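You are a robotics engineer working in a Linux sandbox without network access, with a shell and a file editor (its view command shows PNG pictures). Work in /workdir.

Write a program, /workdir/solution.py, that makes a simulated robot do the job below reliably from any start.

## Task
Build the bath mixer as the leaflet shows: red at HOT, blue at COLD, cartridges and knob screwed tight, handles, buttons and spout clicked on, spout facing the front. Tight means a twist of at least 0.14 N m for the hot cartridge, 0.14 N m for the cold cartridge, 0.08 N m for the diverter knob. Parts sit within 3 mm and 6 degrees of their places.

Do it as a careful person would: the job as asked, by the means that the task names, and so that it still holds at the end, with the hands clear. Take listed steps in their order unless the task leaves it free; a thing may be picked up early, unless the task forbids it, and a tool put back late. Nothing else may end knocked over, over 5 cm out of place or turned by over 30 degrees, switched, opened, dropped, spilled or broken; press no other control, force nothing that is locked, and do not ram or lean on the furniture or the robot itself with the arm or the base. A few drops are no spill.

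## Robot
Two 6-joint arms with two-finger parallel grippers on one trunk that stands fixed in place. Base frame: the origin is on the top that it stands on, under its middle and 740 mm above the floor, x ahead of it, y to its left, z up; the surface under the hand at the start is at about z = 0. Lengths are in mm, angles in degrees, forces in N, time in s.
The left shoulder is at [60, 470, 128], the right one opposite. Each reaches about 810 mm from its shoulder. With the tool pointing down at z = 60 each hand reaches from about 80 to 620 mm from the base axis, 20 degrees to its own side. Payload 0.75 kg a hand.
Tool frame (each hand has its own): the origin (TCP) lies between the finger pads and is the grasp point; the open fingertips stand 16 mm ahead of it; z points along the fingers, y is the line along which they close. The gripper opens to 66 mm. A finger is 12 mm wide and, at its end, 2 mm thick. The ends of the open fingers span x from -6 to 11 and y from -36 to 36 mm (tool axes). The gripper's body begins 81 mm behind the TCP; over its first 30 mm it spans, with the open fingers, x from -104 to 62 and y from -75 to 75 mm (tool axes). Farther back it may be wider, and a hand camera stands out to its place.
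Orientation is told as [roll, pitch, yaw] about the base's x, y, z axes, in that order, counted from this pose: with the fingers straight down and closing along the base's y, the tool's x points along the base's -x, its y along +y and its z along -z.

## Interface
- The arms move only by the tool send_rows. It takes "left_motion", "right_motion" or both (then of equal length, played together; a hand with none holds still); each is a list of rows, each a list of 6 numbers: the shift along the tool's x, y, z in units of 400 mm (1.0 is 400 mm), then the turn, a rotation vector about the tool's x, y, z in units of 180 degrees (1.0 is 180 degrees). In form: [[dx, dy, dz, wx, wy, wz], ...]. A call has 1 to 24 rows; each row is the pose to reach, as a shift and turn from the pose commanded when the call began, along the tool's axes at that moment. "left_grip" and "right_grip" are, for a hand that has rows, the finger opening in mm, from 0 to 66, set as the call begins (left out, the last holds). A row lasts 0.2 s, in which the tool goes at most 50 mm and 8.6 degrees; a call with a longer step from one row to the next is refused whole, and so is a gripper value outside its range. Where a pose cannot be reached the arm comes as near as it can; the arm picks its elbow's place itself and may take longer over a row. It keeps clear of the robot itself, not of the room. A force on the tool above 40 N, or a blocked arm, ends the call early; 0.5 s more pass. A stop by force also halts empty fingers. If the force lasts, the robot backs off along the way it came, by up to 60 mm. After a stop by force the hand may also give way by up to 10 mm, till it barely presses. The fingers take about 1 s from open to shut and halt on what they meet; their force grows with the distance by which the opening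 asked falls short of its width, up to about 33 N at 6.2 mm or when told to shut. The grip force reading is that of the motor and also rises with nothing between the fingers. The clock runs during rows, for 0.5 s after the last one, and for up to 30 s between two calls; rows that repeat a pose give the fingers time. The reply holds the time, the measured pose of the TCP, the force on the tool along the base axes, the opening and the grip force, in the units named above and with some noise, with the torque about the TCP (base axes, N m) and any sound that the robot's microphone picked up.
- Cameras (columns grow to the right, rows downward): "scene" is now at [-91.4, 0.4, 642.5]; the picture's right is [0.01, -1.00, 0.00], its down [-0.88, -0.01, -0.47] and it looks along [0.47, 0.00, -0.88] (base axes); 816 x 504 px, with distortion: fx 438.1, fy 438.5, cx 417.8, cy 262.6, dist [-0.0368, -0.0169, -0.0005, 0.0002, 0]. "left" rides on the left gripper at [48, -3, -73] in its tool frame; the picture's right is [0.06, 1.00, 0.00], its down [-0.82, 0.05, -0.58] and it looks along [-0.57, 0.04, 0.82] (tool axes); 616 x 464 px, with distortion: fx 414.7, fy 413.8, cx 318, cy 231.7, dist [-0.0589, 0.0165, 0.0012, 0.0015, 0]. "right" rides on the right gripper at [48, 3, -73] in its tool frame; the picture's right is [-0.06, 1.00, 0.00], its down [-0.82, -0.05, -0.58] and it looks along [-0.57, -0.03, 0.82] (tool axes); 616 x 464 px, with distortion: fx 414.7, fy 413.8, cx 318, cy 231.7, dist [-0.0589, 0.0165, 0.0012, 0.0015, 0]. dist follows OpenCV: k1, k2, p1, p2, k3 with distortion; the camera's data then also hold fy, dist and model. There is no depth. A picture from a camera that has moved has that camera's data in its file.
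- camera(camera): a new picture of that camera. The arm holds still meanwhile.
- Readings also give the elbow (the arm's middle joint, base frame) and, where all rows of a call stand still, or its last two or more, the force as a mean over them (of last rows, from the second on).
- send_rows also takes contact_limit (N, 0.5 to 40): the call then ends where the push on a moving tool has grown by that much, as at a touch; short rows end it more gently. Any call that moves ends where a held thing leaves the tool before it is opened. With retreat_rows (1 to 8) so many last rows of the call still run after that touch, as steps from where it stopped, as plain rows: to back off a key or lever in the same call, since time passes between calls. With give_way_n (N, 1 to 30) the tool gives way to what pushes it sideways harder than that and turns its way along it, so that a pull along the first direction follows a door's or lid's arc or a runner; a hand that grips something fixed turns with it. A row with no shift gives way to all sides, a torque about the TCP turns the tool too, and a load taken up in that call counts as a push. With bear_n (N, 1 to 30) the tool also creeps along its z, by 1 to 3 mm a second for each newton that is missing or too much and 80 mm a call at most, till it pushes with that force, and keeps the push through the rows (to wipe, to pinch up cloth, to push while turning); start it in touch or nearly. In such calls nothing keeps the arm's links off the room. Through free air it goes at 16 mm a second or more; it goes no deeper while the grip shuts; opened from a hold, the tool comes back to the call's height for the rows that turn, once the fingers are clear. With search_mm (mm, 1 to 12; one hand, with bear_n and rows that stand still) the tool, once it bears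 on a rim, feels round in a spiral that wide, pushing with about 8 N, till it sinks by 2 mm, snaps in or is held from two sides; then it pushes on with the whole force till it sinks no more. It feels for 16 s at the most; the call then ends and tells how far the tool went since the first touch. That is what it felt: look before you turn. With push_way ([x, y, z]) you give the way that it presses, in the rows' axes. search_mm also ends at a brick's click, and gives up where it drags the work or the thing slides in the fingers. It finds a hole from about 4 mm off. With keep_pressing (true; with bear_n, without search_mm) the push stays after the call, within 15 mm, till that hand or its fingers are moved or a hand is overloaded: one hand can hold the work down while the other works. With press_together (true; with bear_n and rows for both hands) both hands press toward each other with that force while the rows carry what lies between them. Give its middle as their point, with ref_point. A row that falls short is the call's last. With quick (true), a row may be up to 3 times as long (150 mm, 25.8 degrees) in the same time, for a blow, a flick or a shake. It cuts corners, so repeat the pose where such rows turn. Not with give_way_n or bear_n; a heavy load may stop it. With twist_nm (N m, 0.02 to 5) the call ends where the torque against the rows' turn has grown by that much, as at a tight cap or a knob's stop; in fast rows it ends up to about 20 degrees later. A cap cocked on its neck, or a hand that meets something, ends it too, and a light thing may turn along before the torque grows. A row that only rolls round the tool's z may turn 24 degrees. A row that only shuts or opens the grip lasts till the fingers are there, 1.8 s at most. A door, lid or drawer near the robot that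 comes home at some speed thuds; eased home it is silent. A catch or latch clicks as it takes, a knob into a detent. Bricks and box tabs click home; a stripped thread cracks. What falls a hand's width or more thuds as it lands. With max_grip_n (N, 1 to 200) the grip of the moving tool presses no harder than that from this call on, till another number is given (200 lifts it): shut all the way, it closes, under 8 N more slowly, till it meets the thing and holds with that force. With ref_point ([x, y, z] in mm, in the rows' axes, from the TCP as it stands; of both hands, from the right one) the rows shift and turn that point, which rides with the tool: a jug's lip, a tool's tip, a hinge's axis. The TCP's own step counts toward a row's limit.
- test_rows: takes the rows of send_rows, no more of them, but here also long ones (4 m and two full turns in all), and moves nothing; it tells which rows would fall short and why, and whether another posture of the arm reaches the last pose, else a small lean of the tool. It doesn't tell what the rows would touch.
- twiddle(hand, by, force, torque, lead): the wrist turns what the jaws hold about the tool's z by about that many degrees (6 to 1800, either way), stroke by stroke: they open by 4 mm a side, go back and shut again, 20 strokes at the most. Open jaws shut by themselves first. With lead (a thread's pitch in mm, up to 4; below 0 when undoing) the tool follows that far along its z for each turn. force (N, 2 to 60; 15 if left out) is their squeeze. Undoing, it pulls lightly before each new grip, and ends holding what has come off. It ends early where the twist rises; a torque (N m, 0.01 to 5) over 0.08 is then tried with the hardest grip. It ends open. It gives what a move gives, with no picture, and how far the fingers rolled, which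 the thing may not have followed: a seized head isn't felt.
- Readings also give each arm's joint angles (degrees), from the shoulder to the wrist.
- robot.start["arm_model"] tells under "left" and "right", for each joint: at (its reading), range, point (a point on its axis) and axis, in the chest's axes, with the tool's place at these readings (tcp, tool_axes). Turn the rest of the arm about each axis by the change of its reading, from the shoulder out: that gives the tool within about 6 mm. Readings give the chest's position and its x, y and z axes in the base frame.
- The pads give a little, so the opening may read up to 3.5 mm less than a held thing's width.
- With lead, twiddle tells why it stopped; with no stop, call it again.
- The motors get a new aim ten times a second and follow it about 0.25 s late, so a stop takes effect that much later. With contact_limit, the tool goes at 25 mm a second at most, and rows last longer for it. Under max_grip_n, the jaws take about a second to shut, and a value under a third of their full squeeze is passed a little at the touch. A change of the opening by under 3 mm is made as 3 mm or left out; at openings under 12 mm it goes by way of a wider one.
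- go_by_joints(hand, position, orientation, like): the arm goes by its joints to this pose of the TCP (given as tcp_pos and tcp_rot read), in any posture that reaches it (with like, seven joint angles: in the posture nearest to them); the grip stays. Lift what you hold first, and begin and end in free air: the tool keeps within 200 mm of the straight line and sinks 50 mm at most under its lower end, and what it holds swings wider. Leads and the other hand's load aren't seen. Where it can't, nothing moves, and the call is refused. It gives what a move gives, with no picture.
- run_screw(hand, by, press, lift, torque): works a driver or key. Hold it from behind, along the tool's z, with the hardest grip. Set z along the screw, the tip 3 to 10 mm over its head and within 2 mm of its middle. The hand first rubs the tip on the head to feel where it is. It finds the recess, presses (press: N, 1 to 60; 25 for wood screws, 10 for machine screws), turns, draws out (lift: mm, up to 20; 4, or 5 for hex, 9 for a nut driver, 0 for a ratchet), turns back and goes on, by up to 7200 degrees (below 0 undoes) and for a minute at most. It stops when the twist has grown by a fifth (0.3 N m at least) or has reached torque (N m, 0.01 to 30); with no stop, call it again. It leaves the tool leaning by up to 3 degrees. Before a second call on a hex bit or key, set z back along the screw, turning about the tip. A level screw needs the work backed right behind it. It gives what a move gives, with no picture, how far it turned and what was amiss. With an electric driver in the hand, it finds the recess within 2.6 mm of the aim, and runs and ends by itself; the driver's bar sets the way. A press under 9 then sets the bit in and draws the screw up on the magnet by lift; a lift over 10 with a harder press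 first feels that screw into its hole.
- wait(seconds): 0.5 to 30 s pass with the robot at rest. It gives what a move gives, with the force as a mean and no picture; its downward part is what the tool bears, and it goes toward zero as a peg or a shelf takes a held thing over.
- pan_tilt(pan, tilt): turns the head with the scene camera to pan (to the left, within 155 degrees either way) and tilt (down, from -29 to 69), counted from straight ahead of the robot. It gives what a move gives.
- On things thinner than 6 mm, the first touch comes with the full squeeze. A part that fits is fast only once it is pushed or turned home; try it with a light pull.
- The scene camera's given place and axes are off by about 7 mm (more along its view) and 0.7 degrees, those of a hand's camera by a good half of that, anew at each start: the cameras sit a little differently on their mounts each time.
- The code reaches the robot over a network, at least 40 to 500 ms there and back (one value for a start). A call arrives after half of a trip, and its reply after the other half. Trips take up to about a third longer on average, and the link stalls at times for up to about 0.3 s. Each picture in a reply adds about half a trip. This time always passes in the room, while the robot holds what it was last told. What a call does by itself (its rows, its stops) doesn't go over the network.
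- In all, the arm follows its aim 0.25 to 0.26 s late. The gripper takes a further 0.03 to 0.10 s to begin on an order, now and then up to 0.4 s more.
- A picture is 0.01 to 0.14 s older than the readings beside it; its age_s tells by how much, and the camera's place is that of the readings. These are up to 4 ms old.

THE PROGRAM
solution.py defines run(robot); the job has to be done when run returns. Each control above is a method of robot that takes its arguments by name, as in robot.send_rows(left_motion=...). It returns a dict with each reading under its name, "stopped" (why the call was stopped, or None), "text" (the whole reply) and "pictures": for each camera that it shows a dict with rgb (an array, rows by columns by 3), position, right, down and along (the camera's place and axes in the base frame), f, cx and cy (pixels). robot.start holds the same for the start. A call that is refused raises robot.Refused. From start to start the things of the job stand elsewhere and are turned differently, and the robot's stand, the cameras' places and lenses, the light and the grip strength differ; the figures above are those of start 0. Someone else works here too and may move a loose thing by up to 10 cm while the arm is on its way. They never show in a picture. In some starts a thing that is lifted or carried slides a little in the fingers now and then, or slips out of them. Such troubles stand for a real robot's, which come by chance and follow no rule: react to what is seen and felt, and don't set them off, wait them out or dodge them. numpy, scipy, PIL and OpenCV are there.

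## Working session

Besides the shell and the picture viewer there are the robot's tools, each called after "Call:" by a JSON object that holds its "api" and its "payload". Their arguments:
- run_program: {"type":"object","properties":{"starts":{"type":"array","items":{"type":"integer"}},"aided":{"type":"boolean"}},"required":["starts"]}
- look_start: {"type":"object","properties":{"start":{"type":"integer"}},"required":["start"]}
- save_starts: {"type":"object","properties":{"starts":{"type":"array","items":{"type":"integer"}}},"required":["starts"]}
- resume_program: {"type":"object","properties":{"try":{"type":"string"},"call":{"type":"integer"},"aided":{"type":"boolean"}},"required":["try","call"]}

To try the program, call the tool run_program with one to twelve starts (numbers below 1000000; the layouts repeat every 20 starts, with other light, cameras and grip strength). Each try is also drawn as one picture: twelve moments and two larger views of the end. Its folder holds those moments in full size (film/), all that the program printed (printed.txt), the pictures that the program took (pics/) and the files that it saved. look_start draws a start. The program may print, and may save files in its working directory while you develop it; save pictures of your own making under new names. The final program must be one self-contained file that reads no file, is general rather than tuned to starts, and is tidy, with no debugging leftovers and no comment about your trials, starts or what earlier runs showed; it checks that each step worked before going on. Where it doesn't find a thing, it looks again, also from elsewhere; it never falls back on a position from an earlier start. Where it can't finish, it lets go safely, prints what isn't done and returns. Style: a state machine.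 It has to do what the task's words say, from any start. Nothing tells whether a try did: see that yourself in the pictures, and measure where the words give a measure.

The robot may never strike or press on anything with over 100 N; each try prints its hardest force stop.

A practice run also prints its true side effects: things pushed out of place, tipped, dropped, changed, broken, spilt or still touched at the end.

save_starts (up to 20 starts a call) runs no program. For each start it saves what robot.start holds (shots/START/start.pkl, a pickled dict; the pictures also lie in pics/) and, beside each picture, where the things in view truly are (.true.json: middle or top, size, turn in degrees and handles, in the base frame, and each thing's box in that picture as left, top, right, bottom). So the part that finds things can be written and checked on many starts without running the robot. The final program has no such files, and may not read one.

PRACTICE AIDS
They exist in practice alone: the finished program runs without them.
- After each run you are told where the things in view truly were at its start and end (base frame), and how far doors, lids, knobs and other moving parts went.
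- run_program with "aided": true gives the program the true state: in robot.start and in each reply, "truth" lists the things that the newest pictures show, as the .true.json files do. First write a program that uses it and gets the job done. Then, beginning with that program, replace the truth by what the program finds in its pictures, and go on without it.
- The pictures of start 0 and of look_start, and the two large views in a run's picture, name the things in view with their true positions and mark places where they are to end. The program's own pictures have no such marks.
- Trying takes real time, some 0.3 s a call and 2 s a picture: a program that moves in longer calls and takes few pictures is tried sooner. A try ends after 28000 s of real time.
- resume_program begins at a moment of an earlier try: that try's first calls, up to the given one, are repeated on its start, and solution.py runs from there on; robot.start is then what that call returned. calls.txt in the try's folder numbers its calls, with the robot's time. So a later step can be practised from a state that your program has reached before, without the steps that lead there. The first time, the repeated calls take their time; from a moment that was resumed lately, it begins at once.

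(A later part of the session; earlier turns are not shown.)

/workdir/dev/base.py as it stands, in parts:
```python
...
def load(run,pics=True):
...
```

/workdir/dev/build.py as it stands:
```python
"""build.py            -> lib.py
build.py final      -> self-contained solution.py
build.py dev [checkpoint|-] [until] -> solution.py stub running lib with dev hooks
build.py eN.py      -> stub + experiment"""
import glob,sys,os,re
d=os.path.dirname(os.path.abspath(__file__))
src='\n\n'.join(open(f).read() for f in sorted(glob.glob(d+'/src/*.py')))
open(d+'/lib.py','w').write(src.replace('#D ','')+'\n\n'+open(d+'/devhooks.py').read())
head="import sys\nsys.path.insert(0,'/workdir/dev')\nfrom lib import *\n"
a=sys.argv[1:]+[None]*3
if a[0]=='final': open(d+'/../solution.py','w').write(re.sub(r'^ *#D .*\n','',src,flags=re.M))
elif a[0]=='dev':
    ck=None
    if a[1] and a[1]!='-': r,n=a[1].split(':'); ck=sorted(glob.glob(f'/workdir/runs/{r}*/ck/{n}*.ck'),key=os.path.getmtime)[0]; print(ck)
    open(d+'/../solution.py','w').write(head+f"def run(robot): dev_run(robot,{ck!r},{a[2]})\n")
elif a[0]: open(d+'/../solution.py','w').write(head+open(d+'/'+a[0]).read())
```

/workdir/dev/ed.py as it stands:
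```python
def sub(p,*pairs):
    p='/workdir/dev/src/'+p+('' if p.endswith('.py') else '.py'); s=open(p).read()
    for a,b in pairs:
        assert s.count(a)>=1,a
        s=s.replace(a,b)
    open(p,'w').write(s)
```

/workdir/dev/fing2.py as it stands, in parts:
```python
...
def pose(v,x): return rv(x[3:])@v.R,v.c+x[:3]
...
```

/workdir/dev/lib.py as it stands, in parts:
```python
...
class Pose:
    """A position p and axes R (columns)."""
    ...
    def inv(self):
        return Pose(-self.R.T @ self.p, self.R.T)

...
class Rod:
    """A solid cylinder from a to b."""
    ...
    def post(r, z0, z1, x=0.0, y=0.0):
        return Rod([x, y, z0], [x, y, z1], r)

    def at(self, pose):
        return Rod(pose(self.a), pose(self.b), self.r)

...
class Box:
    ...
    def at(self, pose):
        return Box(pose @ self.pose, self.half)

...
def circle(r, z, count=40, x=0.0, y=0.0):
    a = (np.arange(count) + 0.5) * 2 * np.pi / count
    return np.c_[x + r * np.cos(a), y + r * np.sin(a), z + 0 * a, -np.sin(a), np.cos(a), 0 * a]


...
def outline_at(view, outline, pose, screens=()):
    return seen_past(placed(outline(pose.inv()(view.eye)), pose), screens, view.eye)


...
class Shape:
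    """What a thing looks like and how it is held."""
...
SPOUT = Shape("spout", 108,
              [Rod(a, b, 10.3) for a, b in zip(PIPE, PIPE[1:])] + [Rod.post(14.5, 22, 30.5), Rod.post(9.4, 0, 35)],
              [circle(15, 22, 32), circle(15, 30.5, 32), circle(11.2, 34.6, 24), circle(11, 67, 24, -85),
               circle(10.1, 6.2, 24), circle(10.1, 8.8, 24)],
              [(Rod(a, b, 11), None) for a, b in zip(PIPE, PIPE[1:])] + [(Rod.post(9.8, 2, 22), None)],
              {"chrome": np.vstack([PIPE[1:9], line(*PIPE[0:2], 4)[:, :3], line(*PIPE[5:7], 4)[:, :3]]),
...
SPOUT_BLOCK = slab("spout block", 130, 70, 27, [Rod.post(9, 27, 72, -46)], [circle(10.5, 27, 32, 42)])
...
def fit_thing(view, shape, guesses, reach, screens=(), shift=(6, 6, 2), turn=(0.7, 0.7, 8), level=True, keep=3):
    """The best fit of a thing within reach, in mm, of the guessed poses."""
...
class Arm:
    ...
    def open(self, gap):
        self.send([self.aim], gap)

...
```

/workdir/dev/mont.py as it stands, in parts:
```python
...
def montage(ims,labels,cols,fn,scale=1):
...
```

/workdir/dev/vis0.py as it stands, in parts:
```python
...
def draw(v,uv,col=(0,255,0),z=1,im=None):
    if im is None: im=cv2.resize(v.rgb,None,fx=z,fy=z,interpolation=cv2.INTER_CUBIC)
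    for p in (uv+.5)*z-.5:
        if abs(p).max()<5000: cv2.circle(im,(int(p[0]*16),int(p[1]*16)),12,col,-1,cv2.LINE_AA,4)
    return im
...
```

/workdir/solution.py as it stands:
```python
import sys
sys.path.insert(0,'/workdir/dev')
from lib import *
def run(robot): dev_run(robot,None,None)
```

View /workdir/pics/a.png

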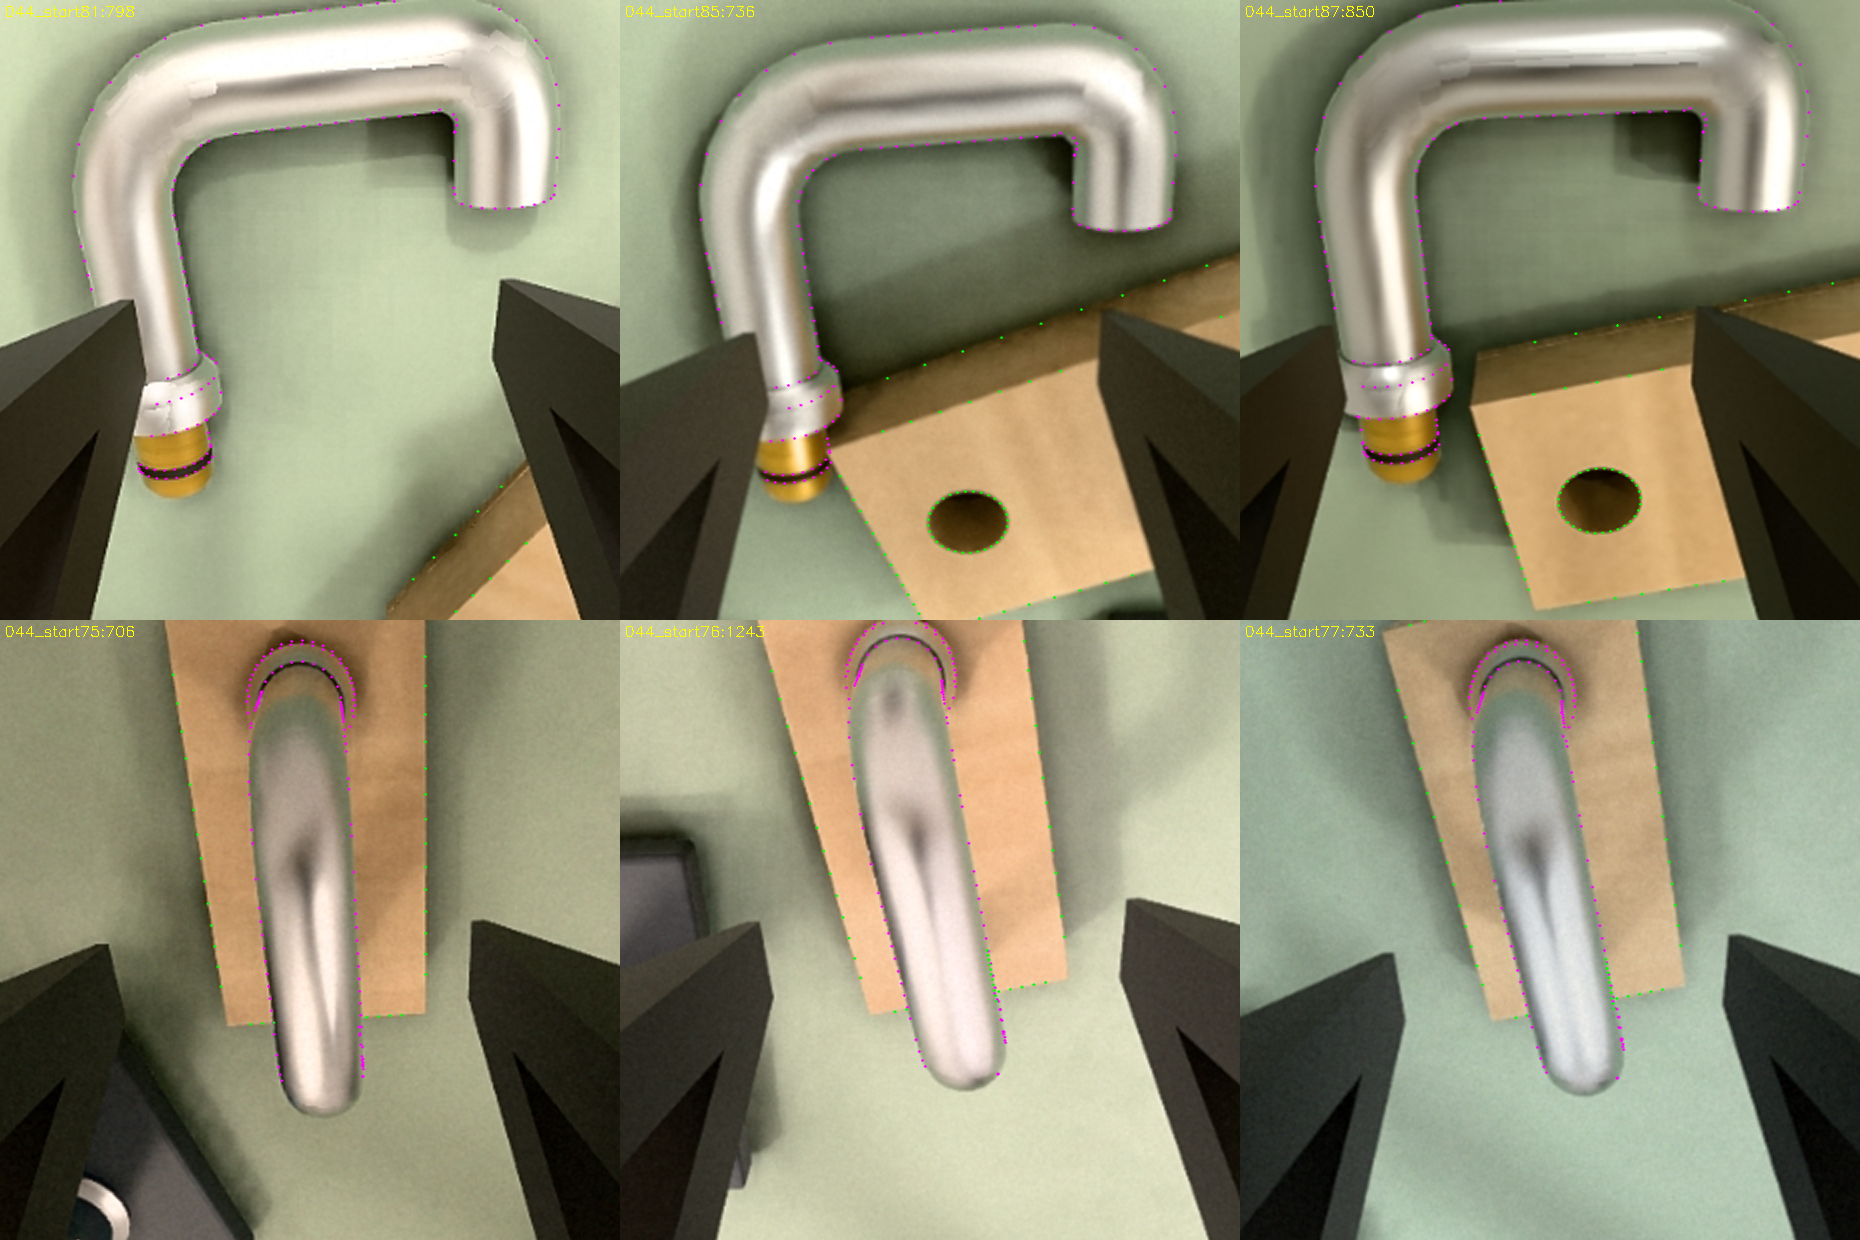

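```bash
cd /workdir/dev; export OMP_NUM_THREADS=1; cat src/10_geometry.py | sed -n 95,215p; cat src/60_planning.py
```

```text
    r: float

    def __post_init__(self):
        self.a, self.b = np.array(self.a, float), np.array(self.b, float)
        self.length = norm(self.b - self.a)
        self.axis = (self.b - self.a) / self.length
        self.middle, self.bound = (self.a + self.b) / 2, np.hypot(self.length / 2, self.r)

    @staticmethod
    def post(r, z0, z1, x=0.0, y=0.0):
        return Rod([x, y, z0], [x, y, z1], r)

    def at(self, pose):
        return Rod(pose(self.a), pose(self.b), self.r)

    def skin(self, spacing=12.0):
        """Points on its surface."""
        ring = corners(4 * int(2 * self.r / spacing + 1.5), self.r, 0) @ turn_onto(Z, self.axis + 1e-6 * X).T
        return np.vstack([at + ring for at in np.linspace(self.a, self.b, int(self.length / spacing) + 2)])

    def distance(self, points):
        along = (points - self.a) @ self.axis
        off = np.linalg.norm(points - self.a - along[:, None] * self.axis, axis=1) - self.r
        out = np.abs(along - self.length / 2) - self.length / 2
        return np.hypot(np.maximum(off, 0), np.maximum(out, 0)) + np.minimum(np.maximum(off, out), 0)

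    def hides(self, points, eye):
        """Which of the points lie behind the rod, seen from the eye."""
        sight = eye - points
        sight /= np.linalg.norm(sight, axis=1)[:, None]
        height, climb = (points - self.a) @ self.axis, sight @ self.axis
        start = points - self.a - height[:, None] * self.axis
        across = sight - climb[:, None] * self.axis
        a, b = (across ** 2).sum(1) + 1e-12, (start * across).sum(1)
        root = np.sqrt(np.maximum(b * b - a * ((start ** 2).sum(1) - self.r ** 2), 0))
        climb = np.where(np.abs(climb) < 1e-9, 1e-9, climb)
        ends = np.sort([-height / climb, (self.length - height) / climb], axis=0)
        enter = np.maximum(np.maximum((-b - root) / a, ends[0]), 0)
        return np.minimum((-b + root) / a, ends[1]) - enter > 1.5


@dataclass
class Box:
    """A solid box with its middle at pose."""
    pose: Pose
    half: tuple

    def __post_init__(self):
        self.middle, self.bound = self.pose.p, norm(self.half)

    def at(self, pose):
        return Box(pose @ self.pose, self.half)

    def skin(self, spacing=16.0):
        """Points on its surface."""
        steps = [np.linspace(-1, 1, int(2 * half / spacing) + 2) for half in self.half]
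        grid = np.stack(np.meshgrid(*steps), -1).reshape(-1, 3)
        return self.pose(grid[np.abs(grid).max(1) == 1] * self.half)

    def distance(self, points):
        out = np.abs((points - self.pose.p) @ self.pose.R) - self.half
        return np.linalg.norm(np.maximum(out, 0), axis=1) + np.minimum(out.max(1), 0)

    def hides(self, points, eye):
        start = (points - self.pose.p) @ self.pose.R
        sight = (eye - points) @ self.pose.R
        sight /= np.linalg.norm(sight, axis=1)[:, None]
        sight = np.where(np.abs(sight) < 1e-9, 1e-9, sight)
        ends = np.sort([(-start - self.half) / sight, (self.half - start) / sight], axis=0)
        return ends[1].min(1) - np.maximum(ends[0].max(1), 0) > 1.5


def gaps(points, solids, far=40.0):
    """The distance from the points to each solid, up to far."""
    low, high = points.min(0), points.max(0)
    middles = np.array([solid.middle for solid in solids]).reshape(-1, 3)
    near = np.linalg.norm(middles - middles.clip(low, high), axis=1) - [solid.bound for solid in solids] < far
    return np.array([min(solid.distance(points).min(), far) if close else far for solid, close in zip(solids, near)])


# A curve is an array with a point and its tangent in each row.

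def circle(r, z, count=40, x=0.0, y=0.0):
    a = (np.arange(count) + 0.5) * 2 * np.pi / count
    return np.c_[x + r * np.cos(a), y + r * np.sin(a), z + 0 * a, -np.sin(a), np.cos(a), 0 * a]


def line(a, b, count=10, trim=0.08):
    a, b = np.array(a, float), np.array(b, float)
    share = np.linspace(trim, 1 - trim, count)[:, None]
    return np.c_[a + share * (b - a), np.tile(unit(b - a), (count, 1))]


def polygon(points, count=8, trim=0.12):
    return np.vstack([line(a, b, count, trim) for a, b in zip(points, np.roll(points, -1, 0))])


def corners(count, r, z, turn=0.0):
    a = np.radians(turn + np.arange(count) * 360 / count)
    return np.c_[r * np.cos(a), r * np.sin(a), z + 0 * a]


def flanks(rod, eye, count=6, end_r=None):
    """The two lines that bound a rod (with end_r, a cone) for the eye."""
    to_eye = eye - rod.a
    to_eye = to_eye - rod.axis * (to_eye @ rod.axis)
    near = min(rod.r / (norm(to_eye) + 1e-9), 0.99)
    side = np.cross(rod.axis, unit(to_eye)) * np.sqrt(1 - near * near)
    spokes = [near * unit(to_eye) + sign * side for sign in (1, -1)]
    return np.vstack([line(rod.a + rod.r * s, rod.b + (end_r or rod.r) * s, count, 0.12) for s in spokes])


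def placed(curve, pose):
    return np.c_[pose(curve[:, :3]), curve[:, 3:] @ pose.R.T]


def seen_past(curve, solids, eye):
    """The part of a curve that the solids do not hide."""
    for solid in solids:
        curve = curve[~solid.hides(curve[:, :3], eye)]
    return curve
# ---------------------------------------------------------------- planning

PAD_MIDDLE = 12.0       # the jaws bear on a part this far ahead of the TCP
HANDY_SPOT = np.array([200, 0, 0])      # in easy reach of both arms
EASY_COST = 10.0        # a plan with no more awkwardness than this is taken at once
RELAY_COST = 14.0       # setting a part down on the way is worth this much awkwardness


def seated(shape, axes, slide=0.0):
    """The tool's pose in a part's frame, when it has these axes and the part sits well between its pads."""
    return Pose((shape.tips + TIPS - PAD_MIDDLE + slide) * Z, axes) @ Pose([-shape.seat, 0, -PAD_MIDDLE])


def grasp(shape, yaw, lean, slide=0.0):
    """A grip in which the tool leans about the line along which the jaws close."""
    return seated(shape, rotation(yaw * Z) @ DOWN @ rotation(lean * Y), slide)


def grasp_yaws(thing):
    shape = thing.shape
    if 20 < thing.pose.tilt < 160 and shape is not HANDLE:
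        level = heading(np.cross(Z, thing.pose.R.T @ Z)) - 90
        return [level, level + 180]
    if shape is SPOUT:
        return [shape.jaws + offset for offset in (0, -9, 9, -12, 12)]
    return shape.jaws + np.arange(0, 360, shape.period or 15)


def stages(thing):
    """The tilts at which a thing may be set down, best first. A hand can tip it by little more than 90 degrees."""
    return [90, 180] if thing.pose.tilt > 120 else [0, 8, thing.pose.tilt] if thing.fallen else [0]


def holds(thing, tilt):
    """The leans and slides of the grips in which a thing may be brought to that tilt, best first."""
    now = thing.pose.tilt if thing.fallen else 0
    leans = [lean for lean in range(-175, 181, 5) if max(abs(abs(lean) - now), abs(abs(lean) - tilt)) < 56]
    ideal = 0 if thing.shape is HANDLE and tilt < 20 else (now + tilt) / 2      # the spokes leave little room to lean
    slides = (-5, -7) if now > 120 else (0, 12, 24) if thing.shape is SPOUT and now else (0,)
    return [(lean, slide) for slide in slides for lean in sorted(leans, key=lambda lean: abs(abs(lean) - ideal))[:15]]


def opening(shape):
    return min(shape.width + 20, OPEN)


def backed_off(arm, thing, tool):
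    """The tool drawn back till the fingertips are clear of the thing, leaning as the arm's reach demands."""
    local = tool.inv()(thing.pose(thing.shape.hull))
    between = local[np.abs(local[:, 0]) < 30, 2]
    back = max(TIPS - between.min(initial=TIPS) + HOVER, 0)
    tool = tool @ Pose(-back * Z)
    axis = unit(np.cross(Z, arm.chain.shoulder - tool.p))
    leaning = (tool.turned(rotation(lean * axis), tool(TIPS * Z)) for lean in np.arange(0, back / 6, 1.5))
    return next((pose for pose in leaning if arm.reaches(pose)), tool)


def aloft(arm, pose, level, radius=1e3):
    """The pose raised to that level and drawn toward the shoulder till it is within reach and radius."""
    pose = pose.shifted(max(level - pose.p[2], 0) * Z)
    inward = (arm.chain.shoulder - pose.p) * [1, 1, 0]
    for drawn in np.arange(max(norm(inward) - radius, 0), max(norm(inward) - 200, 1), 8):
        if arm.reaches(pose.shifted(unit(inward) * drawn)):
            return pose.shifted(unit(inward) * drawn)
    return pose


def overlook(arm, thing, grip):
    """An upright pose that has the whole thing in the camera's view: turned like that grip, or else outward."""
    axes, points = (thing.pose @ grip).R, thing.pose(thing.shape.hull)
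    level = points[:, 2].max() + 60 + thing.shape.span / 3
    outward = rotation(heading(thing.middle - arm.chain.shoulder) * Z) @ DOWN
    for axes in [rotation(turn * Z) @ turn_onto(axes[:, 2], -Z) @ axes for turn in (0, -10, 10)] + [outward]:
        overhang = max(((points - thing.middle) @ axes[:, 0]).max() - 25, 0)
        pose = Pose(thing.middle * [1, 1, 0] + overhang * axes[:, 0] + level * Z, axes)
        if arm.reaches(pose):
            break
    return aloft(arm, pose, level)


def awkwardness(arm, poses, gap, solids):
    """How near the arm comes to its limits and to other things at these poses; inf if too near."""
    joints = np.array([arm.joints(pose) for pose in poses])
    if not all(arm.allows(q) for q in joints) or abs(joints[0, 5]) > 169:
        return np.inf
    room = np.min([arm.room(q, gap, solids) for q in joints[:2]], axis=0)
    if room.min() < 0.5:
        return np.inf
    crowding, roll = np.maximum(12 - room[1:], 0), abs(joints[0, 5])
    return (0.1 * (crowding ** 2).max() + roll / 70 + max(roll - 163, 0) + max(40 - joints[:, 2].min(), 0) / 3
            + max(joints[:, 2].max() - 148, 0) / 2 + max(joints[:, 4].max() - 110, 0) / 3)


@dataclass
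class Plan:
    """How to move a thing: grip is the tool in its frame, target its pose when it is down."""
    arm: Arm
    thing: Thing
    grip: Pose
    target: Pose
    cost: float
    step: Step = None       # none if it only goes to another place on the table
    gap: float = 0.0        # the opening of the jaws, if they only drag it


def cheapest(plans):
    return min((plan for plan in plans if plan and plan.cost < np.inf), key=lambda plan: plan.cost, default=None)


class Planner:
    """Chooses the arm, the grip and the way for moving one thing."""

    def __init__(self, table, arms):
        self.table, self.arms = table, arms

    def lift(self, thing):
        """How far a thing has to go straight up before it is free."""
        plumb = thing.middle * [1, 1, 0] + np.arange(0, 160, 2)[:, None] * Z
        under = np.min([solid.distance(plumb) for solid in self.table.solids(thing)], axis=0) < 2
        return max(plumb[under, 2].max() - thing.pose(thing.shape.hull)[:, 2].min(), 0) + 12

    def pick_cost(self, arm, thing, grip, pose):
        tool, there = pose @ grip, Thing(thing.shape, pose)
        poses = [tool, backed_off(arm, there, tool), tool.shifted(28 * Z)]
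        return awkwardness(arm, poses, opening(thing.shape), self.table.solids(thing) + there.solids)

    def put_cost(self, arm, thing, grip, target, rise):
        tool, there = target.shifted(1.5 * Z) @ grip, Thing(thing.shape, target)
        poses = [tool, backed_off(arm, there, tool), tool.shifted(rise * Z)]
        return awkwardness(arm, poses, thing.shape.width + 14, self.table.solids(thing))

    def best_pick(self, arm, thing, lean, slide=0.0):
        grips, pose = [grasp(thing.shape, yaw, lean, slide) for yaw in grasp_yaws(thing)], self.table.rested(thing)
        return min(((self.pick_cost(arm, thing, grip, pose), grip) for grip in grips), key=lambda pair: pair[0])

    def fitting(self, arm, thing, grip, step, cost=0.0):
        """The best of the equal ways in which a part in this grip can go onto the body."""
        plans = []
        for yaw in np.arange(0, 360, thing.shape.period if step.clicks and thing.shape.period else 20):
            target = self.table.body @ Pose.upright([*step.at, step.rest], yaw)
            put = self.put_cost(arm, thing, grip, target, step.over + HOVER - step.rest)
            # The camera, which looks along the tool's -x, is best turned to the middle of the body.
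            put += 2 + 2 * (target @ grip).R[:, 0] @ unit((self.table.body([*PORTS["hub"], step.rest]) - target.p))
            if step.twist:
                put += max(arm.joints(target @ grip)[5] + 20, 0) / 40
            plans.append(Plan(arm, thing, grip, target, cost + put, step))
        return cheapest(plans)

    def finishes(self, step, thing, picked):
        """The best plan to mount a part, either picked where it is or as if it stood at hand."""
        shape, best = thing.shape, None
        for lean in sorted(range(-16, 17, 2), key=abs):
            price = abs(lean) * (2.0 if step.twist or shape is HANDLE else 0.7)
            for arm in self.arms:
                pick, grip = self.best_pick(arm, thing, lean) if picked else (0, grasp(shape, shape.jaws, lean))
                if price + pick < (best.cost if best else np.inf):
                    best = cheapest([best, self.fitting(arm, thing, grip, step, price + pick)])
        return best

    def mounting(self, step, thing):
        """The plan that brings a part onto the body or, failing that, to a better place."""
        finish = self.finishes(step, thing, False)
        direct = None if thing.fallen else self.finishes(step, thing, True)
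        patience = np.inf if thing.shape is SPOUT else RELAY_COST * (1 + 2 * thing.moves)
        if not finish or direct and direct.cost < finish.cost + patience:
            return direct
        best = None
        for tilt, price in zip(stages(thing), (0, 2, 8)):
            for hold in holds(thing, tilt):
                for arm in self.arms:
                    cost, grip = self.best_pick(arm, thing, *hold)
                    if price + cost + 1 < (best.cost if best else np.inf):
                        relay = self.relay(arm, thing, grip, tilt, None if thing.fallen else finish, price + cost)
                        best = cheapest([best, relay])
                if best and (best.cost < EASY_COST or not thing.fallen):
                    return best
        return best or direct

    def relay(self, arm, thing, grip, tilt, finish=None, cost=0.0):
        """Sets a part down at that tilt, for the arm of the finishing plan or else for the same arm."""
        if thing.shape is SPOUT and tilt < 20:
            return self.nesting(arm, thing, grip, cost)
        jaws = grip.R[:, 1]
        lie = rotation(np.copysign(tilt, np.cross(Z, grip.R[:, 2]) @ jaws) * jaws)
        spots = [spot for spot in self.free_spots(thing, finish.target.p * [1, 1, 0] if finish else thing.middle)
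                 if all(norm((spot - a.chain.shoulder)[:2]) < 545 for a in (arm, finish.arm if finish else arm))]
        best = None
        for rank, spot in enumerate(spots[:12] + spots[12:140:8]):
            price = cost + rank / 2 + (self.handiness(finish, spot) if finish else 0)
            for yaw in np.arange(0, 360, 30) if price < np.inf else ():
                there = Thing(thing.shape, thing.shape.resting(rotation(yaw * Z) @ lie).shifted(spot))
                total = price + self.put_cost(arm, thing, grip, there.pose, 20)
                if total < (best.cost if best else np.inf) and not finish:
                    total += self.next_pick_cost(arm, thing, there)
                best = cheapest([best, Plan(arm, thing, grip, there.pose, total)])
            if best and best.cost < cost + 10:
                break
        return best

    def nesting(self, arm, thing, grip, cost):
        """Stands the spout in its block, if possible with its outlet on the post."""
        plans = []
        for block in self.table.all_of(SPOUT_BLOCK):
            others = self.table.solids(block)[1:] if thing in self.table.carried else self.table.assembly()
            for yaw in np.arange(-180, 180, 15):
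                target = block.pose @ Pose.upright([*NESTING.at, NESTING.rest], yaw)
                if gaps(target(SPOUT.hull), others).min() > 15:
                    put = self.put_cost(arm, thing, grip, target, NESTING.over + HOVER) + 8 * (yaw != 0)
                    put += 6 * ((target @ grip).R[2, 0] < -0.3)     # from under the hand the camera sees little
                    plans.append(Plan(arm, thing, grip, target, cost + put, NESTING))
        return cheapest(plans)

    def free_spots(self, thing, near):
        """Places on the table with room for a thing and a hand, those on its way first."""
        spots = np.mgrid[110:520:20, -400:401:20, 10:11].reshape(3, -1).T.astype(float)
        room = np.min([solid.distance(spots) for solid in self.table.solids(thing)[1:]], axis=0) - thing.shape.span / 2
        spots, room = spots[room > 22] * [1, 1, 0], room[room > 22]
        way = np.linalg.norm(spots - thing.pose.p, axis=1) / 2 + np.linalg.norm(spots - near, axis=1)
        return spots[np.argsort(way + 4 * np.maximum(50 - room, 0))]

    def handiness(self, finish, spot):
        """What it would cost to pick the thing from that spot for the finishing plan."""
        return min(self.pick_cost(finish.arm, finish.thing, finish.grip, Pose.upright(spot, yaw))
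                   for yaw in np.arange(0, 360, 30))

    def next_pick_cost(self, arm, thing, there):
        """What it would cost to pick the thing from there for its next stage."""
        lean, slide = holds(there, stages(there)[0])[0] if there.shape is not HANDLE else (there.pose.tilt / 2, 0)
        return min(self.pick_cost(arm, thing, grasp(thing.shape, yaw, sign * lean, slide), there.pose)
                   for yaw in grasp_yaws(there)[::1 + len(grasp_yaws(there)) // 8] for sign in (1, -1))

    def dragging(self, thing):
        """The plan that draws a thing away from what it lies against, by whatever part of it the jaws have room for."""
        solids, points = self.table.solids(thing), np.vstack([solid.skin(5) for solid in thing.solids])

        def crowding(way):
            shortfall = [np.maximum(20 - gaps(points + share * way, solids[1:]), 0) for share in (0.3, 0.6, 1)]
            return np.sum(np.square(shortfall)) / 20 + norm(thing.middle + way - HANDY_SPOT)

        way, plans = min(corners(12, 45, 0), key=crowding), []
        for solid in thing.solids[::1 + len(thing.solids) // 6]:
            for yaw, lean in ((yaw, lean) for yaw in range(0, 360, 15) for lean in (0, -30, 30)):
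                tips = Pose([*solid.middle[:2], max(solid.middle[2] - 7, points[:, 2].min() + 4)],
                            rotation(yaw * Z) @ DOWN @ rotation(lean * Y))
                local = tips.inv()(points)
                across = local[np.abs(local[:, 0]) < 8, 1]
                tool = tips @ Pose([-3.4, (across.min() + across.max()) / 2, -TIPS])
                gap = min(np.ptp(across) + 11, OPEN)
                for arm in self.arms:
                    cost = gap / 8 + abs(lean) / 5 + awkwardness(arm, [tool, tool @ Pose(-40 * Z)], gap,
                                                                 solids + thing.solids)
                    if cost < np.inf:
                        cost += awkwardness(arm, [tool.shifted(way), tool.shifted(way + 30 * Z)], gap, solids)
                    plans.append(Plan(arm, thing, thing.pose.inv() @ tool, thing.pose.shifted(way), cost, gap=gap))
        return cheapest(plans)


def route(arm, goal, solids, load=None):
    """Legs of joint paths to the goal: up, across and down, as low as is safe. None if there is no way."""
    start, ends = arm.tool, [arm.q, arm.joints(goal)]
    end_room = [arm.room(q, arm.gap, solids, load).min() for q in ends]
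    best = np.inf, None
    for level, radius in [(level, 1e3) for level in (0, 100, 135, 170, 205, 240)] + [(240, 380), (280, 280)]:
        up, over = aloft(arm, start, level, radius), aloft(arm, goal, level, radius)
        first, last = arm.joints(up), arm.joints(over)
        count = int(np.max(np.abs(last - first) * np.maximum(LEVER, 2)) / 26) + 1
        legs = [arm.straight(start, up), list(np.linspace(first, last, count + 1)[1:]), arm.straight(over, goal)]
        path = [q for leg in legs for q in leg]
        if not np.all((np.array(path) > JOINT_LOW - 4) & (np.array(path) < JOINT_HIGH + 2)):
            continue
        shortfall = 0.0
        for q in path:
            room = arm.room(q, arm.gap, solids, load).min()
            wanted = min([26] + [ease + 0.3 * norm((q - end) * LEVER) for ease, end in zip(end_room, ends)])
            shortfall += max(wanted - room, 0) ** 2 if room > min(2, *end_room) - 1 else np.inf
        if shortfall + level / 10 < best[0]:
            moving = [norm(up.p - start.p) > 3, True, norm(over.p - goal.p) > 3]
            best = shortfall + level / 10, [leg for leg, moves in zip(legs, moving) if moves]
        if shortfall < 4:
            break
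    return best[1]
```

```bash
cd /workdir/dev; cat src/40_arm.py
```

```text
# ---------------------------------------------------------------- an arm with its gripper and camera

# Corners of the finger on the tool's +y side, from the plane that it closes to: the near and far
# end of the tip, the tip's outer corner, and one point each up its outer and its far edge.
FINGER = np.array([[8.3, 0.07, 16], [-1.47, -0.13, 15.6], [8.3, 1.7, 16], [14.45, 15.2, -15], [-23.6, 6.05, -45]])
OPEN = 66.0
TIPS = 16.0             # the fingertips are this far ahead of the TCP
HOVER = 11.0            # the hand looks last from this far over where it will touch
JOINT_LOW = np.array([-170, -95, 25, -100, 8, -173])
JOINT_HIGH = np.array([170, 66, 168, 100, 120, 173])

# The room that a hand takes: its fingers' cross sections (z, x from, x to, thickness) and its body.
FINGER_SECTIONS = np.array([[16, -2, 9, 2], [-15, -13, 15, 16], [-45, -24, 21, 27], [-81, -35, 28, 40]])
FINGER_SKIN = np.array([[x, y, z] for a, b in zip(FINGER_SECTIONS, FINGER_SECTIONS[1:])
                        for z, low, high, thickness in np.linspace(a, b, 5)
                        for x in np.linspace(low, high, 4) for y in (0, thickness)])
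HAND = [Box(Pose([0, 0, -96]), (40, 75, 15)), Box(Pose([-52, 0, -111]), (52, 34, 30)),
        Box(Pose([50, 0, -86]), (15, 24, 25)), Rod([0, 0, -111], [0, 0, -225], 42)]
HAND_SKIN = np.vstack([solid.skin(22) for solid in HAND])


def fingers(gap):
    return [(FINGER + [0, gap / 2, 0]) * [1, side, 1] for side in (1, -1)]


def finger_outline(gap):
    curves = []
    for near, far, outer, outer_up, far_up in fingers(gap):
        curves += [line(near, far, 10, 0.12), line(near, outer, 2, 0.35),
                   line(outer, outer_up, 24, 0.04), line(far, far_up, 24, 0.04)]
    return np.vstack(curves)


class Chain:
    """The arm's kinematics; joints are heading, shoulder, elbow, forearm roll, wrist, tool roll."""

    def __init__(self, model, chest):
        points = np.array(model["point"], float)
        upper = points[3] - points[1]
        self.shoulder = points[1] + np.round(chest)
        self.upper, self.fore = norm(upper), norm(points[5] - points[3])
        self.hand = norm(model["tcp"] - points[5])
        self.crook = angle_between(upper, Z) * np.sign(upper @ np.cross(model["axis"][1], Z)) - model["at"][1]

    def forward(self, q):
        plane = rotation(q[0] * Z)
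        upper, fore = plane @ rotation((q[1] + self.crook) * Y), plane @ rotation((q[1] + q[2]) * Y)
        R = fore @ rotation(q[3] * Z) @ rotation(q[4] * Y) @ rotation(q[5] * Z)
        return Pose(self.shoulder + self.upper * upper[:, 2] + self.fore * fore[:, 2] + self.hand * R[:, 2], R)

    def points(self, q):
        """The elbow, the wrist and the TCP."""
        elbow = self.shoulder + self.upper * rotation(q[0] * Z) @ rotation((q[1] + self.crook) * Y) @ Z
        return np.vstack([elbow, self.forward(q)([-self.hand * Z, 0 * Z])])

    def links(self, q):
        """The upper arm and the forearm."""
        elbow, wrist, _ = self.points(q)
        return [Rod(self.shoulder, elbow, 50), Rod(elbow, wrist, 38)]

    def levers(self, q):
        """For each joint, in m, the levers of weights at the elbow, the wrist and the TCP."""
        heights = self.points(q)[:, 2]
        return np.array([heights - self.points(q + step)[:, 2] for step in 0.1 * np.eye(6)]) / np.radians(100)

    def inverse(self, pose):
        """The joints for a pose, with the elbow up; out of reach, those of the stretched arm."""
        wrist = pose.p - self.hand * pose.R[:, 2] - self.shoulder
        cosine = (wrist @ wrist - self.upper ** 2 - self.fore ** 2) / (2 * self.upper * self.fore)
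        bend = np.arccos(np.clip(cosine, -1, 1))
        raised = np.arctan2(self.fore * np.sin(bend), self.upper + self.fore * np.cos(bend))
        shoulder = angle_between(wrist, Z) - np.degrees(raised) - self.crook
        elbow = np.degrees(bend) + self.crook
        rest = (rotation(heading(wrist) * Z) @ rotation((shoulder + elbow) * Y)).T @ pose.R
        return np.array([heading(wrist), shoulder, elbow, heading(rest[:, 2]),
                         angle_between(rest[:, 2], Z), heading([-rest[2, 0], rest[2, 1]])])


# What may be wrong in an arm's readings, and by about how much: the zeros of the joints, the place
# and lean of the shoulder, the place and lean of the camera on the hand.
ERRORS = np.array([0.9, 0.3, 0.3, 2.5, 2.5, 3.0, 8, 8, 1.5, 0.3, 0.3, 0.4, 0.2, 0.7, 0.25, 0.25])

# The soft joints: the arm's weights at the elbow, the wrist and the TCP in N, how far each joint
# gives to a N m, and how far it trails its command, by itself and as a share of its sag.
WEIGHTS = np.array([7.5, 5.3, 3.2])
GIVE = np.array([0.45, 0.19, 0.21, 0.6, 0.3, 0.5])
PLAY, LOADED_PLAY = np.array([0.1, 0.3, 0.2, 0.09, 0.13, 0.1]), 0.48
LEVER = np.radians([450, 500, 380, 200, 200, 40])       # mm at the fingertips to a degree


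class Arm:
    """One arm. Poses going in and out are true ones, as far as the calibration knows them."""

    def __init__(self, robot, side):
        self.robot, self.side = robot, side
        self.chain = Chain(robot.start["arm_model"][side], robot.start["chest position"])
        self.errors = np.zeros(len(ERRORS))
        self.sightings = []
        self.barred = []                # joints at which the arm would meet the robot's own body
        self.sounds = ""
        self.note(robot.start)
        self.sense = np.zeros(6)        # which way each joint went last
        self.aim = self.command(self.q)
        self.mount, self.mount_support = Pose(), 0.0
        self.fit_mount(View(robot.start["pictures"][side]))

    def note(self, reply):
        self.reply = reply
        roll, pitch, yaw = reply[self.side + "_tcp_rot"]
        axes = rotation(yaw * Z) @ rotation(pitch * Y) @ rotation(roll * X) @ DOWN
        self.q = self.chain.inverse(Pose(reply[self.side + "_tcp_pos"], axes))
        self.gap = reply[self.side + "_finger_gap"]
        self.twist = reply[self.side + "_moment"][2]
        self.push = reply[self.side + "_wrist_force"][2]
        self.sounds += "".join(line for line in reply.get("text", "").splitlines() if line.startswith("heard"))

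    # ---- the camera and the calibration

    def fit_mount(self, view):
        """Finds the camera's place on the hand from the fingers in its picture; the clearest picture counts."""
        view.pose = self.chain.forward(self.q).inv() @ view.pose
        edges = finger_outline(self.gap)
        guesses = [Pose(depth * unit(view.eye)) for depth in range(-20, 21, 2)]
        for guess in search(view, lambda eye: edges[edges[:, 2] > 0], guesses, 55, keep=8):
            fit = refine(view, lambda eye: edges, guess, (3, 3, 4), 0.25, (), (8, 6, 3, 2), Pose(), view.eye)
            if fit.support >= self.mount_support:
                self.mount, self.mount_support = fit.pose.inv() @ view.pose, fit.support

    def look(self):
        view = View(self.robot.camera(camera=self.side)["pictures"][self.side])
        if not self.sightings:
            self.fit_mount(view)
        self.place_view(view)
        return view

    def place_view(self, view):
        view.pose = self.mount
        covered = np.zeros((view.height, view.width), np.uint8)
        share = np.linspace(0, 1, 12)[:, None]
        for side, (near, far, outer, outer_up, far_up) in zip((1, -1), fingers(self.gap)):
            edge = view.project(np.vstack([far_up + (far - far_up) * share, near,
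                                           outer + (outer_up - outer) * share * 1.25]))
            beyond = view.width / 2 + side * view.width
            edge = np.vstack([edge, [beyond, edge[-1, 1]], [beyond, 2 * view.height],
                              [edge[0, 0], 2 * view.height]])
            cv2.fillPoly(covered, [np.round(edge).astype(np.int32)], 1)
        view.clear = cv2.dilate(covered, np.ones((9, 9), np.uint8)) == 0
        view.pose = self.tool @ self.camera(self.errors)

    def base(self, errors):
        return Pose(errors[6:9]).turned(rotation([*errors[9:11], 0]), self.chain.shoulder)

    def actual(self, q, errors=None):
        errors = self.errors if errors is None else errors
        return self.base(errors) @ self.chain.forward(q + errors[:6])

    def camera(self, errors):
        """The camera's pose on the tool."""
        return Pose(errors[11:14], rotation([*errors[14:16], 0])) @ self.mount

    def joints(self, pose):
        """The readings that the joints give when the tool truly is at the pose."""
        return self.chain.inverse(self.base(self.errors).inv() @ pose) - self.errors[:6]

    @property
    def tool(self):
        return self.actual(self.q)

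    def calibrate(self, fit, known):
        """Learns from a thing at a known pose, just fitted about its origin in a picture."""
        firmness = np.linalg.inv(np.linalg.inv(fit.information + 1e-6 * np.eye(6))
                                 + np.diag(np.repeat([0.5, 0.12], 3) ** 2))
        in_camera = (self.tool @ self.camera(self.errors)).inv() @ fit.pose
        self.sightings.append((self.q, in_camera, known, np.linalg.cholesky(firmness).T))

        def misses(scaled):
            out = [scaled]
            for q, seen, there, weight in self.sightings:
                pose = self.actual(q, scaled * ERRORS) @ self.camera(scaled * ERRORS) @ seen
                miss = weight @ np.r_[pose.p - there.p, rotation_vector(pose.R @ there.R.T)]
                out.append(miss / (1 + miss @ miss / 25) ** 0.25)
            return np.concatenate(out)

        self.errors = least_squares(misses, self.errors / ERRORS, max_nfev=8).x * ERRORS

    # ---- the room that it needs

    def allows(self, q):
        barred = any(np.all(np.abs(q - other) < [6, 4, 3, 10, 7, 20]) for other in self.barred)
        return bool(np.all((q > JOINT_LOW) & (q < JOINT_HIGH))) and not barred

    def reaches(self, pose):
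        return self.allows(self.joints(pose))

    def clears_body(self, pose):
        """Asks the robot whether the arm, if it has to fold up for this pose, keeps clear of its own shoulder."""
        q = self.joints(pose)
        if q[2] > 125 and "no clear posture" in self.robot.test_rows(**self.motion([q + [0, 0, 1, 0, 0, 0]]))["text"]:
            self.barred.append(q)
        return self.allows(q)

    def solids(self):
        both = Box(Pose([0, 0, -32]), (25, self.gap / 2 + 25, 48))
        return self.chain.links(self.q) + [solid.at(self.tool) for solid in HAND + [both]]

    def room(self, q, gap, solids, load=None):
        """The distance to each solid at these joints; the hand's body keeps a margin of its own."""
        tool = self.actual(q)
        finger = FINGER_SKIN + [0, gap / 2, 0]
        near = np.vstack([finger, finger * [1, -1, 1]] + ([] if load is None else [load]))
        far = np.vstack([tool(HAND_SKIN), self.chain.links(q)[1].skin(60)])
        return np.minimum(gaps(tool(near), solids), gaps(far, solids) - 6)

    # ---- moving

    def motion(self, aims):
        """The argument that commands the joints of aims, one row each."""
        start = self.chain.forward(self.aim).inv()
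        steps = [start @ self.chain.forward(q) for q in aims]
        return {self.side + "_motion": [np.r_[step.p / 400, rotation_vector(step.R) / 180].tolist() for step in steps]}

    def send(self, aims, grip=None, **options):
        """Tells whether the call ran to its end."""
        if grip is not None:
            options[self.side + "_grip"] = float(np.clip(grip, 0, OPEN))
        self.note(self.robot.send_rows(**self.motion(aims), **options))
        self.aim = self.q.copy() if self.reply["stopped"] else aims[-1]
        return not self.reply["stopped"]

    def rows(self, start, end, pace=44.0):
        """Aims that lead from start to end in steps that a row can make."""
        jump = self.chain.forward(start).inv() @ self.chain.forward(end)
        turn = np.abs(end - start)
        turns = turn[5] / 22 if turn[:5].max() < 1e-6 else max(norm(rotation_vector(jump.R)), turn.max()) / 7.5
        return list(np.linspace(start, end, int(max(norm(jump.p) / pace, turns)) + 2)[1:])

    def command(self, q, push=0.0):
        """The aim that brings the joints to q, against sag and play, and makes the tool push straight down."""
        sag = GIVE * (self.chain.levers(q) @ (WEIGHTS - [0, 0, push]))
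        return q - sag + self.sense * (PLAY + LOADED_PLAY * np.abs(sag))

    def lead(self, path, pace=44.0, push=0.0):
        """Runs the joints along a path, which begins about where they are. Tells whether they were not stopped."""
        aims = [self.aim]
        for last, q in zip(path, path[1:]):
            self.sense = np.where(np.abs(q - last) * LEVER > 0.15, np.sign(q - last), self.sense)
            aims += self.rows(aims[-1], self.command(q, push), pace)
        aims.append(aims[-1])
        return all(self.send(aims[k:k + 24]) for k in range(1, len(aims), 24))

    def follow(self, path, pace=44.0):
        """Leads through free air, where the end of the move tells what the command truly is."""
        free = self.lead([self.q, *path], pace)
        if free:
            self.aim = self.command(self.q)
        return free

    def straight(self, start, end, spacing=24.0):
        """The path of the joints on a straight line between two poses."""
        count = int(max(norm(end.p - start.p) / spacing, norm(rotation_vector(end.R @ start.R.T)) / 6)) + 1
        return [self.joints(start.toward(end, share)) for share in np.arange(1, count + 1) / count]

    def move(self, pose, spacing=24.0):
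        return self.follow(self.straight(self.tool, pose, spacing))

    def settle(self, pose, sideways=0.8, along=1.5, tries=6):
        """Corrects till the fingertips are that near their place (a little less in the last tries) or blocked."""
        for count in range(tries):
            tips = self.tool(TIPS * Z)
            miss, ease = pose.inv()(tips) - TIPS * Z, max(1, (count + 2) / 4)
            if norm(miss[:2]) < sideways * ease and abs(miss[2]) < along * ease:
                break
            # The play of a joint that has to turn back is made up for only in part, so that it does not overshoot.
            self.sense = self.sense * np.where((self.joints(pose) - self.q) * LEVER * self.sense < -0.15, 0.6, 1)
            self.aim = self.command(self.q)
            self.move(pose, 10)
            if norm(miss) > max(4, 4 * norm(self.tool(TIPS * Z) - tips)):
                break

    def height(self, pose):
        return self.tool.p[2] - pose.p[2]

    def line_up(self, pose, touch):
        """Comes down in small steps till it is right over the pose, a little higher than touch."""
        if self.height(pose) > touch + HOVER + 6:
            self.move(pose.shifted((touch + HOVER + 2) * Z), 8)
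        for _ in range(7):
            if norm((self.tool(TIPS * Z) - pose(TIPS * Z))[:2]) < 0.6 and self.height(pose) < touch + 8:
                break
            self.move(pose.shifted(max(self.height(pose) - 3, touch + 4) * Z), 3)
        #D dev('lined up', self.tool.p - pose.p - touch * Z)

    def bear(self, pose, down, push):
        """Goes slowly down the plumb line of a pose, with about that push where it is in touch."""
        level = pose.shifted(self.height(pose) * Z)
        return self.lead([self.joints(level), self.joints(level.shifted(-down * Z))], 3.0, push)

    def lower(self, pose, touch=0.0, most=9.0):
        """Goes down to a pose, most gently about the height touch, or till it has to push more than most."""
        push = 0.0
        while (height := self.height(pose)) > 0.5 and push <= most:
            down = min(height + 1, 7 if height < touch - 4 else 4)
            if not self.bear(pose, down, push):
                break
            #D dev('lowered', self.tool.p - pose.p, push, self.push)
            if height - self.height(pose) < down / 3:
                push += 4.5

    def relax(self, droop=0.6, push=0.0):
        """Leaves only that push in the command, and that share of what makes up for the play on the way down."""
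        self.sense = np.array([0, droop, droop, 0, 0, 0])
        self.lead([self.q, self.q], push=push)

    def seek(self, pose):
        """Pushes lightly, feeling round for a hole, and goes down in it to the height of the pose."""
        if self.send([self.aim] * 3, bear_n=10, search_mm=4, push_way=(-Z @ self.tool.R).tolist()):
            # Only a stop takes back what the search has added to the command.
            self.send(self.rows(self.aim, self.joints(self.tool.shifted(-12 * Z)) - self.q + self.aim, 1.5),
                      contact_limit=0.5)
        #D dev_reply(self)
        self.lower(pose.shifted((self.tool.p - pose.p) * [1, 1, 0]), np.inf)

    def roll(self, by, **options):
        return self.send(self.rows(self.aim, self.aim + [0, 0, 0, 0, 0, by]), **options)

    def open(self, gap):
        self.send([self.aim], gap)

    def shut(self, force=200):
        self.send([self.aim], 0, max_grip_n=force)
        self.pause()

    def pause(self):
        self.send([self.aim] * 3)
```

```bash
cd /workdir/dev; export OMP_NUM_THREADS=1; cp -r src src_055; PYTHONPATH=. python3 - <<'E'
from ed import sub
sub('35_parts',('[Rod.post(9, 27, 72, -46)], [circle(10.5, 27, 32, 42)]','[Rod.post(9, 27, 72, -46)], [circle(10.6, 27, 32, 40)]'),('SPOUT_NEST = Pose([42, 0, 5])','SPOUT_NEST = Pose([40, 0, 5])'))
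E
python3 build.py; cat > t75.py <<'E'
from hv import *
# the post
D=[d for d in pickle.load(open('spouts.pkl','rb')) if d['kind']=='seen' and d['pose'].tilt>20 and d['st']=='APPROACH']; ims=[];lab=[]
for d in D:
    v=d['view']; v.smooth=cv2.GaussianBlur(v.rgb.astype(np.float32),(0,0),.8); sc=SPOUT.at(d['pose'])
    b=fit_thing(v,SPOUT_BLOCK,[d['blocks'][0]],8,sc,(6,6,3)); out=[]
    for r in (8,9,10):
        f=fit_thing(v,Shape('p',45,[Rod.post(r-.5,0,45)],[circle(r,45,24)],[(Rod.post(r,0,45),None)],{}),[b.pose@Pose([-46,0,27])],4,sc,(3,3,1),(.1,.1,.1)); out.append('%.2f %s'%(f.support,b.pose.inv()(f.pose.p)))
    print(d['name'],'%.2f'%b.support,*out,sep=' | '); ims.append(draw(v,outline_at(v,SPOUT_BLOCK.outline,b.pose,sc))); lab.append(d['name'])
montage(ims[:9],lab[:9],3,'/workdir/pics/a.png',1)
E
python3 t75.py
```

```text
044_start81:798 | 0.75 | 0.00 [-47.05  -6.24  26.98] | 0.00 [-47.05  -6.24  26.98] | 0.00 [-47.06  -6.24  26.98]
044_start85:736 | 0.95 | 0.00 [-43.23  -5.7   26.99] | 0.00 [-43.23  -5.7   26.99] | 0.00 [-43.23  -5.7   26.99]
044_start87:850 | 0.95 | 0.00 [-42.21  -5.34  27.01] | 0.00 [-42.21  -5.34  27.01] | 0.00 [-42.21  -5.33  27.01]
5_start1021:809 | 0.63 | 0.00 [-46.86  -6.26  26.97] | 0.00 [-46.86  -6.26  26.97] | 0.00 [-46.86  -6.26  26.97]
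5_start1025:720 | 0.97 | 0.00 [-43.18  -5.74  26.96] | 0.00 [-43.18  -5.74  26.96] | 0.00 [-43.18  -5.73  26.96]
5_start1025:739 | 0.95 | 0.00 [-49.5   -2.82  26.97] | 0.00 [-49.5   -2.82  26.97] | 0.00 [-49.12  -2.99  26.97]
5_start1025:813 | 0.55 | 0.00 [-43.65   4.11  27.01] | 0.08 [-41.76  -0.68  26.98] | 0.08 [-42.8   -0.13  27.06]
5_start1025:1133 | 0.14 | 0.00 [-46.   0.  27.] | 0.00 [-46.   0.  27.] | 0.00 [-46.   0.  27.]
5_start1041:773 | 0.72 | 0.00 [-46.9   -6.23  26.99] | 0.00 [-46.9   -6.23  26.99] | 0.00 [-46.9   -6.23  26.99]
5_start1047:776 | 0.93 | 0.00 [-42.64  -4.94  27.01] | 0.00 [-42.64  -4.94  27.01] | 0.00 [-42.64  -4.94  27.01]
5_start1087:684 | 0.93 | 0.00 [-42.27  -5.49  27.01] | 0.00 [-42.27  -5.49  27.01] | 0.00 [-42.27  -5.49  27.01]
```

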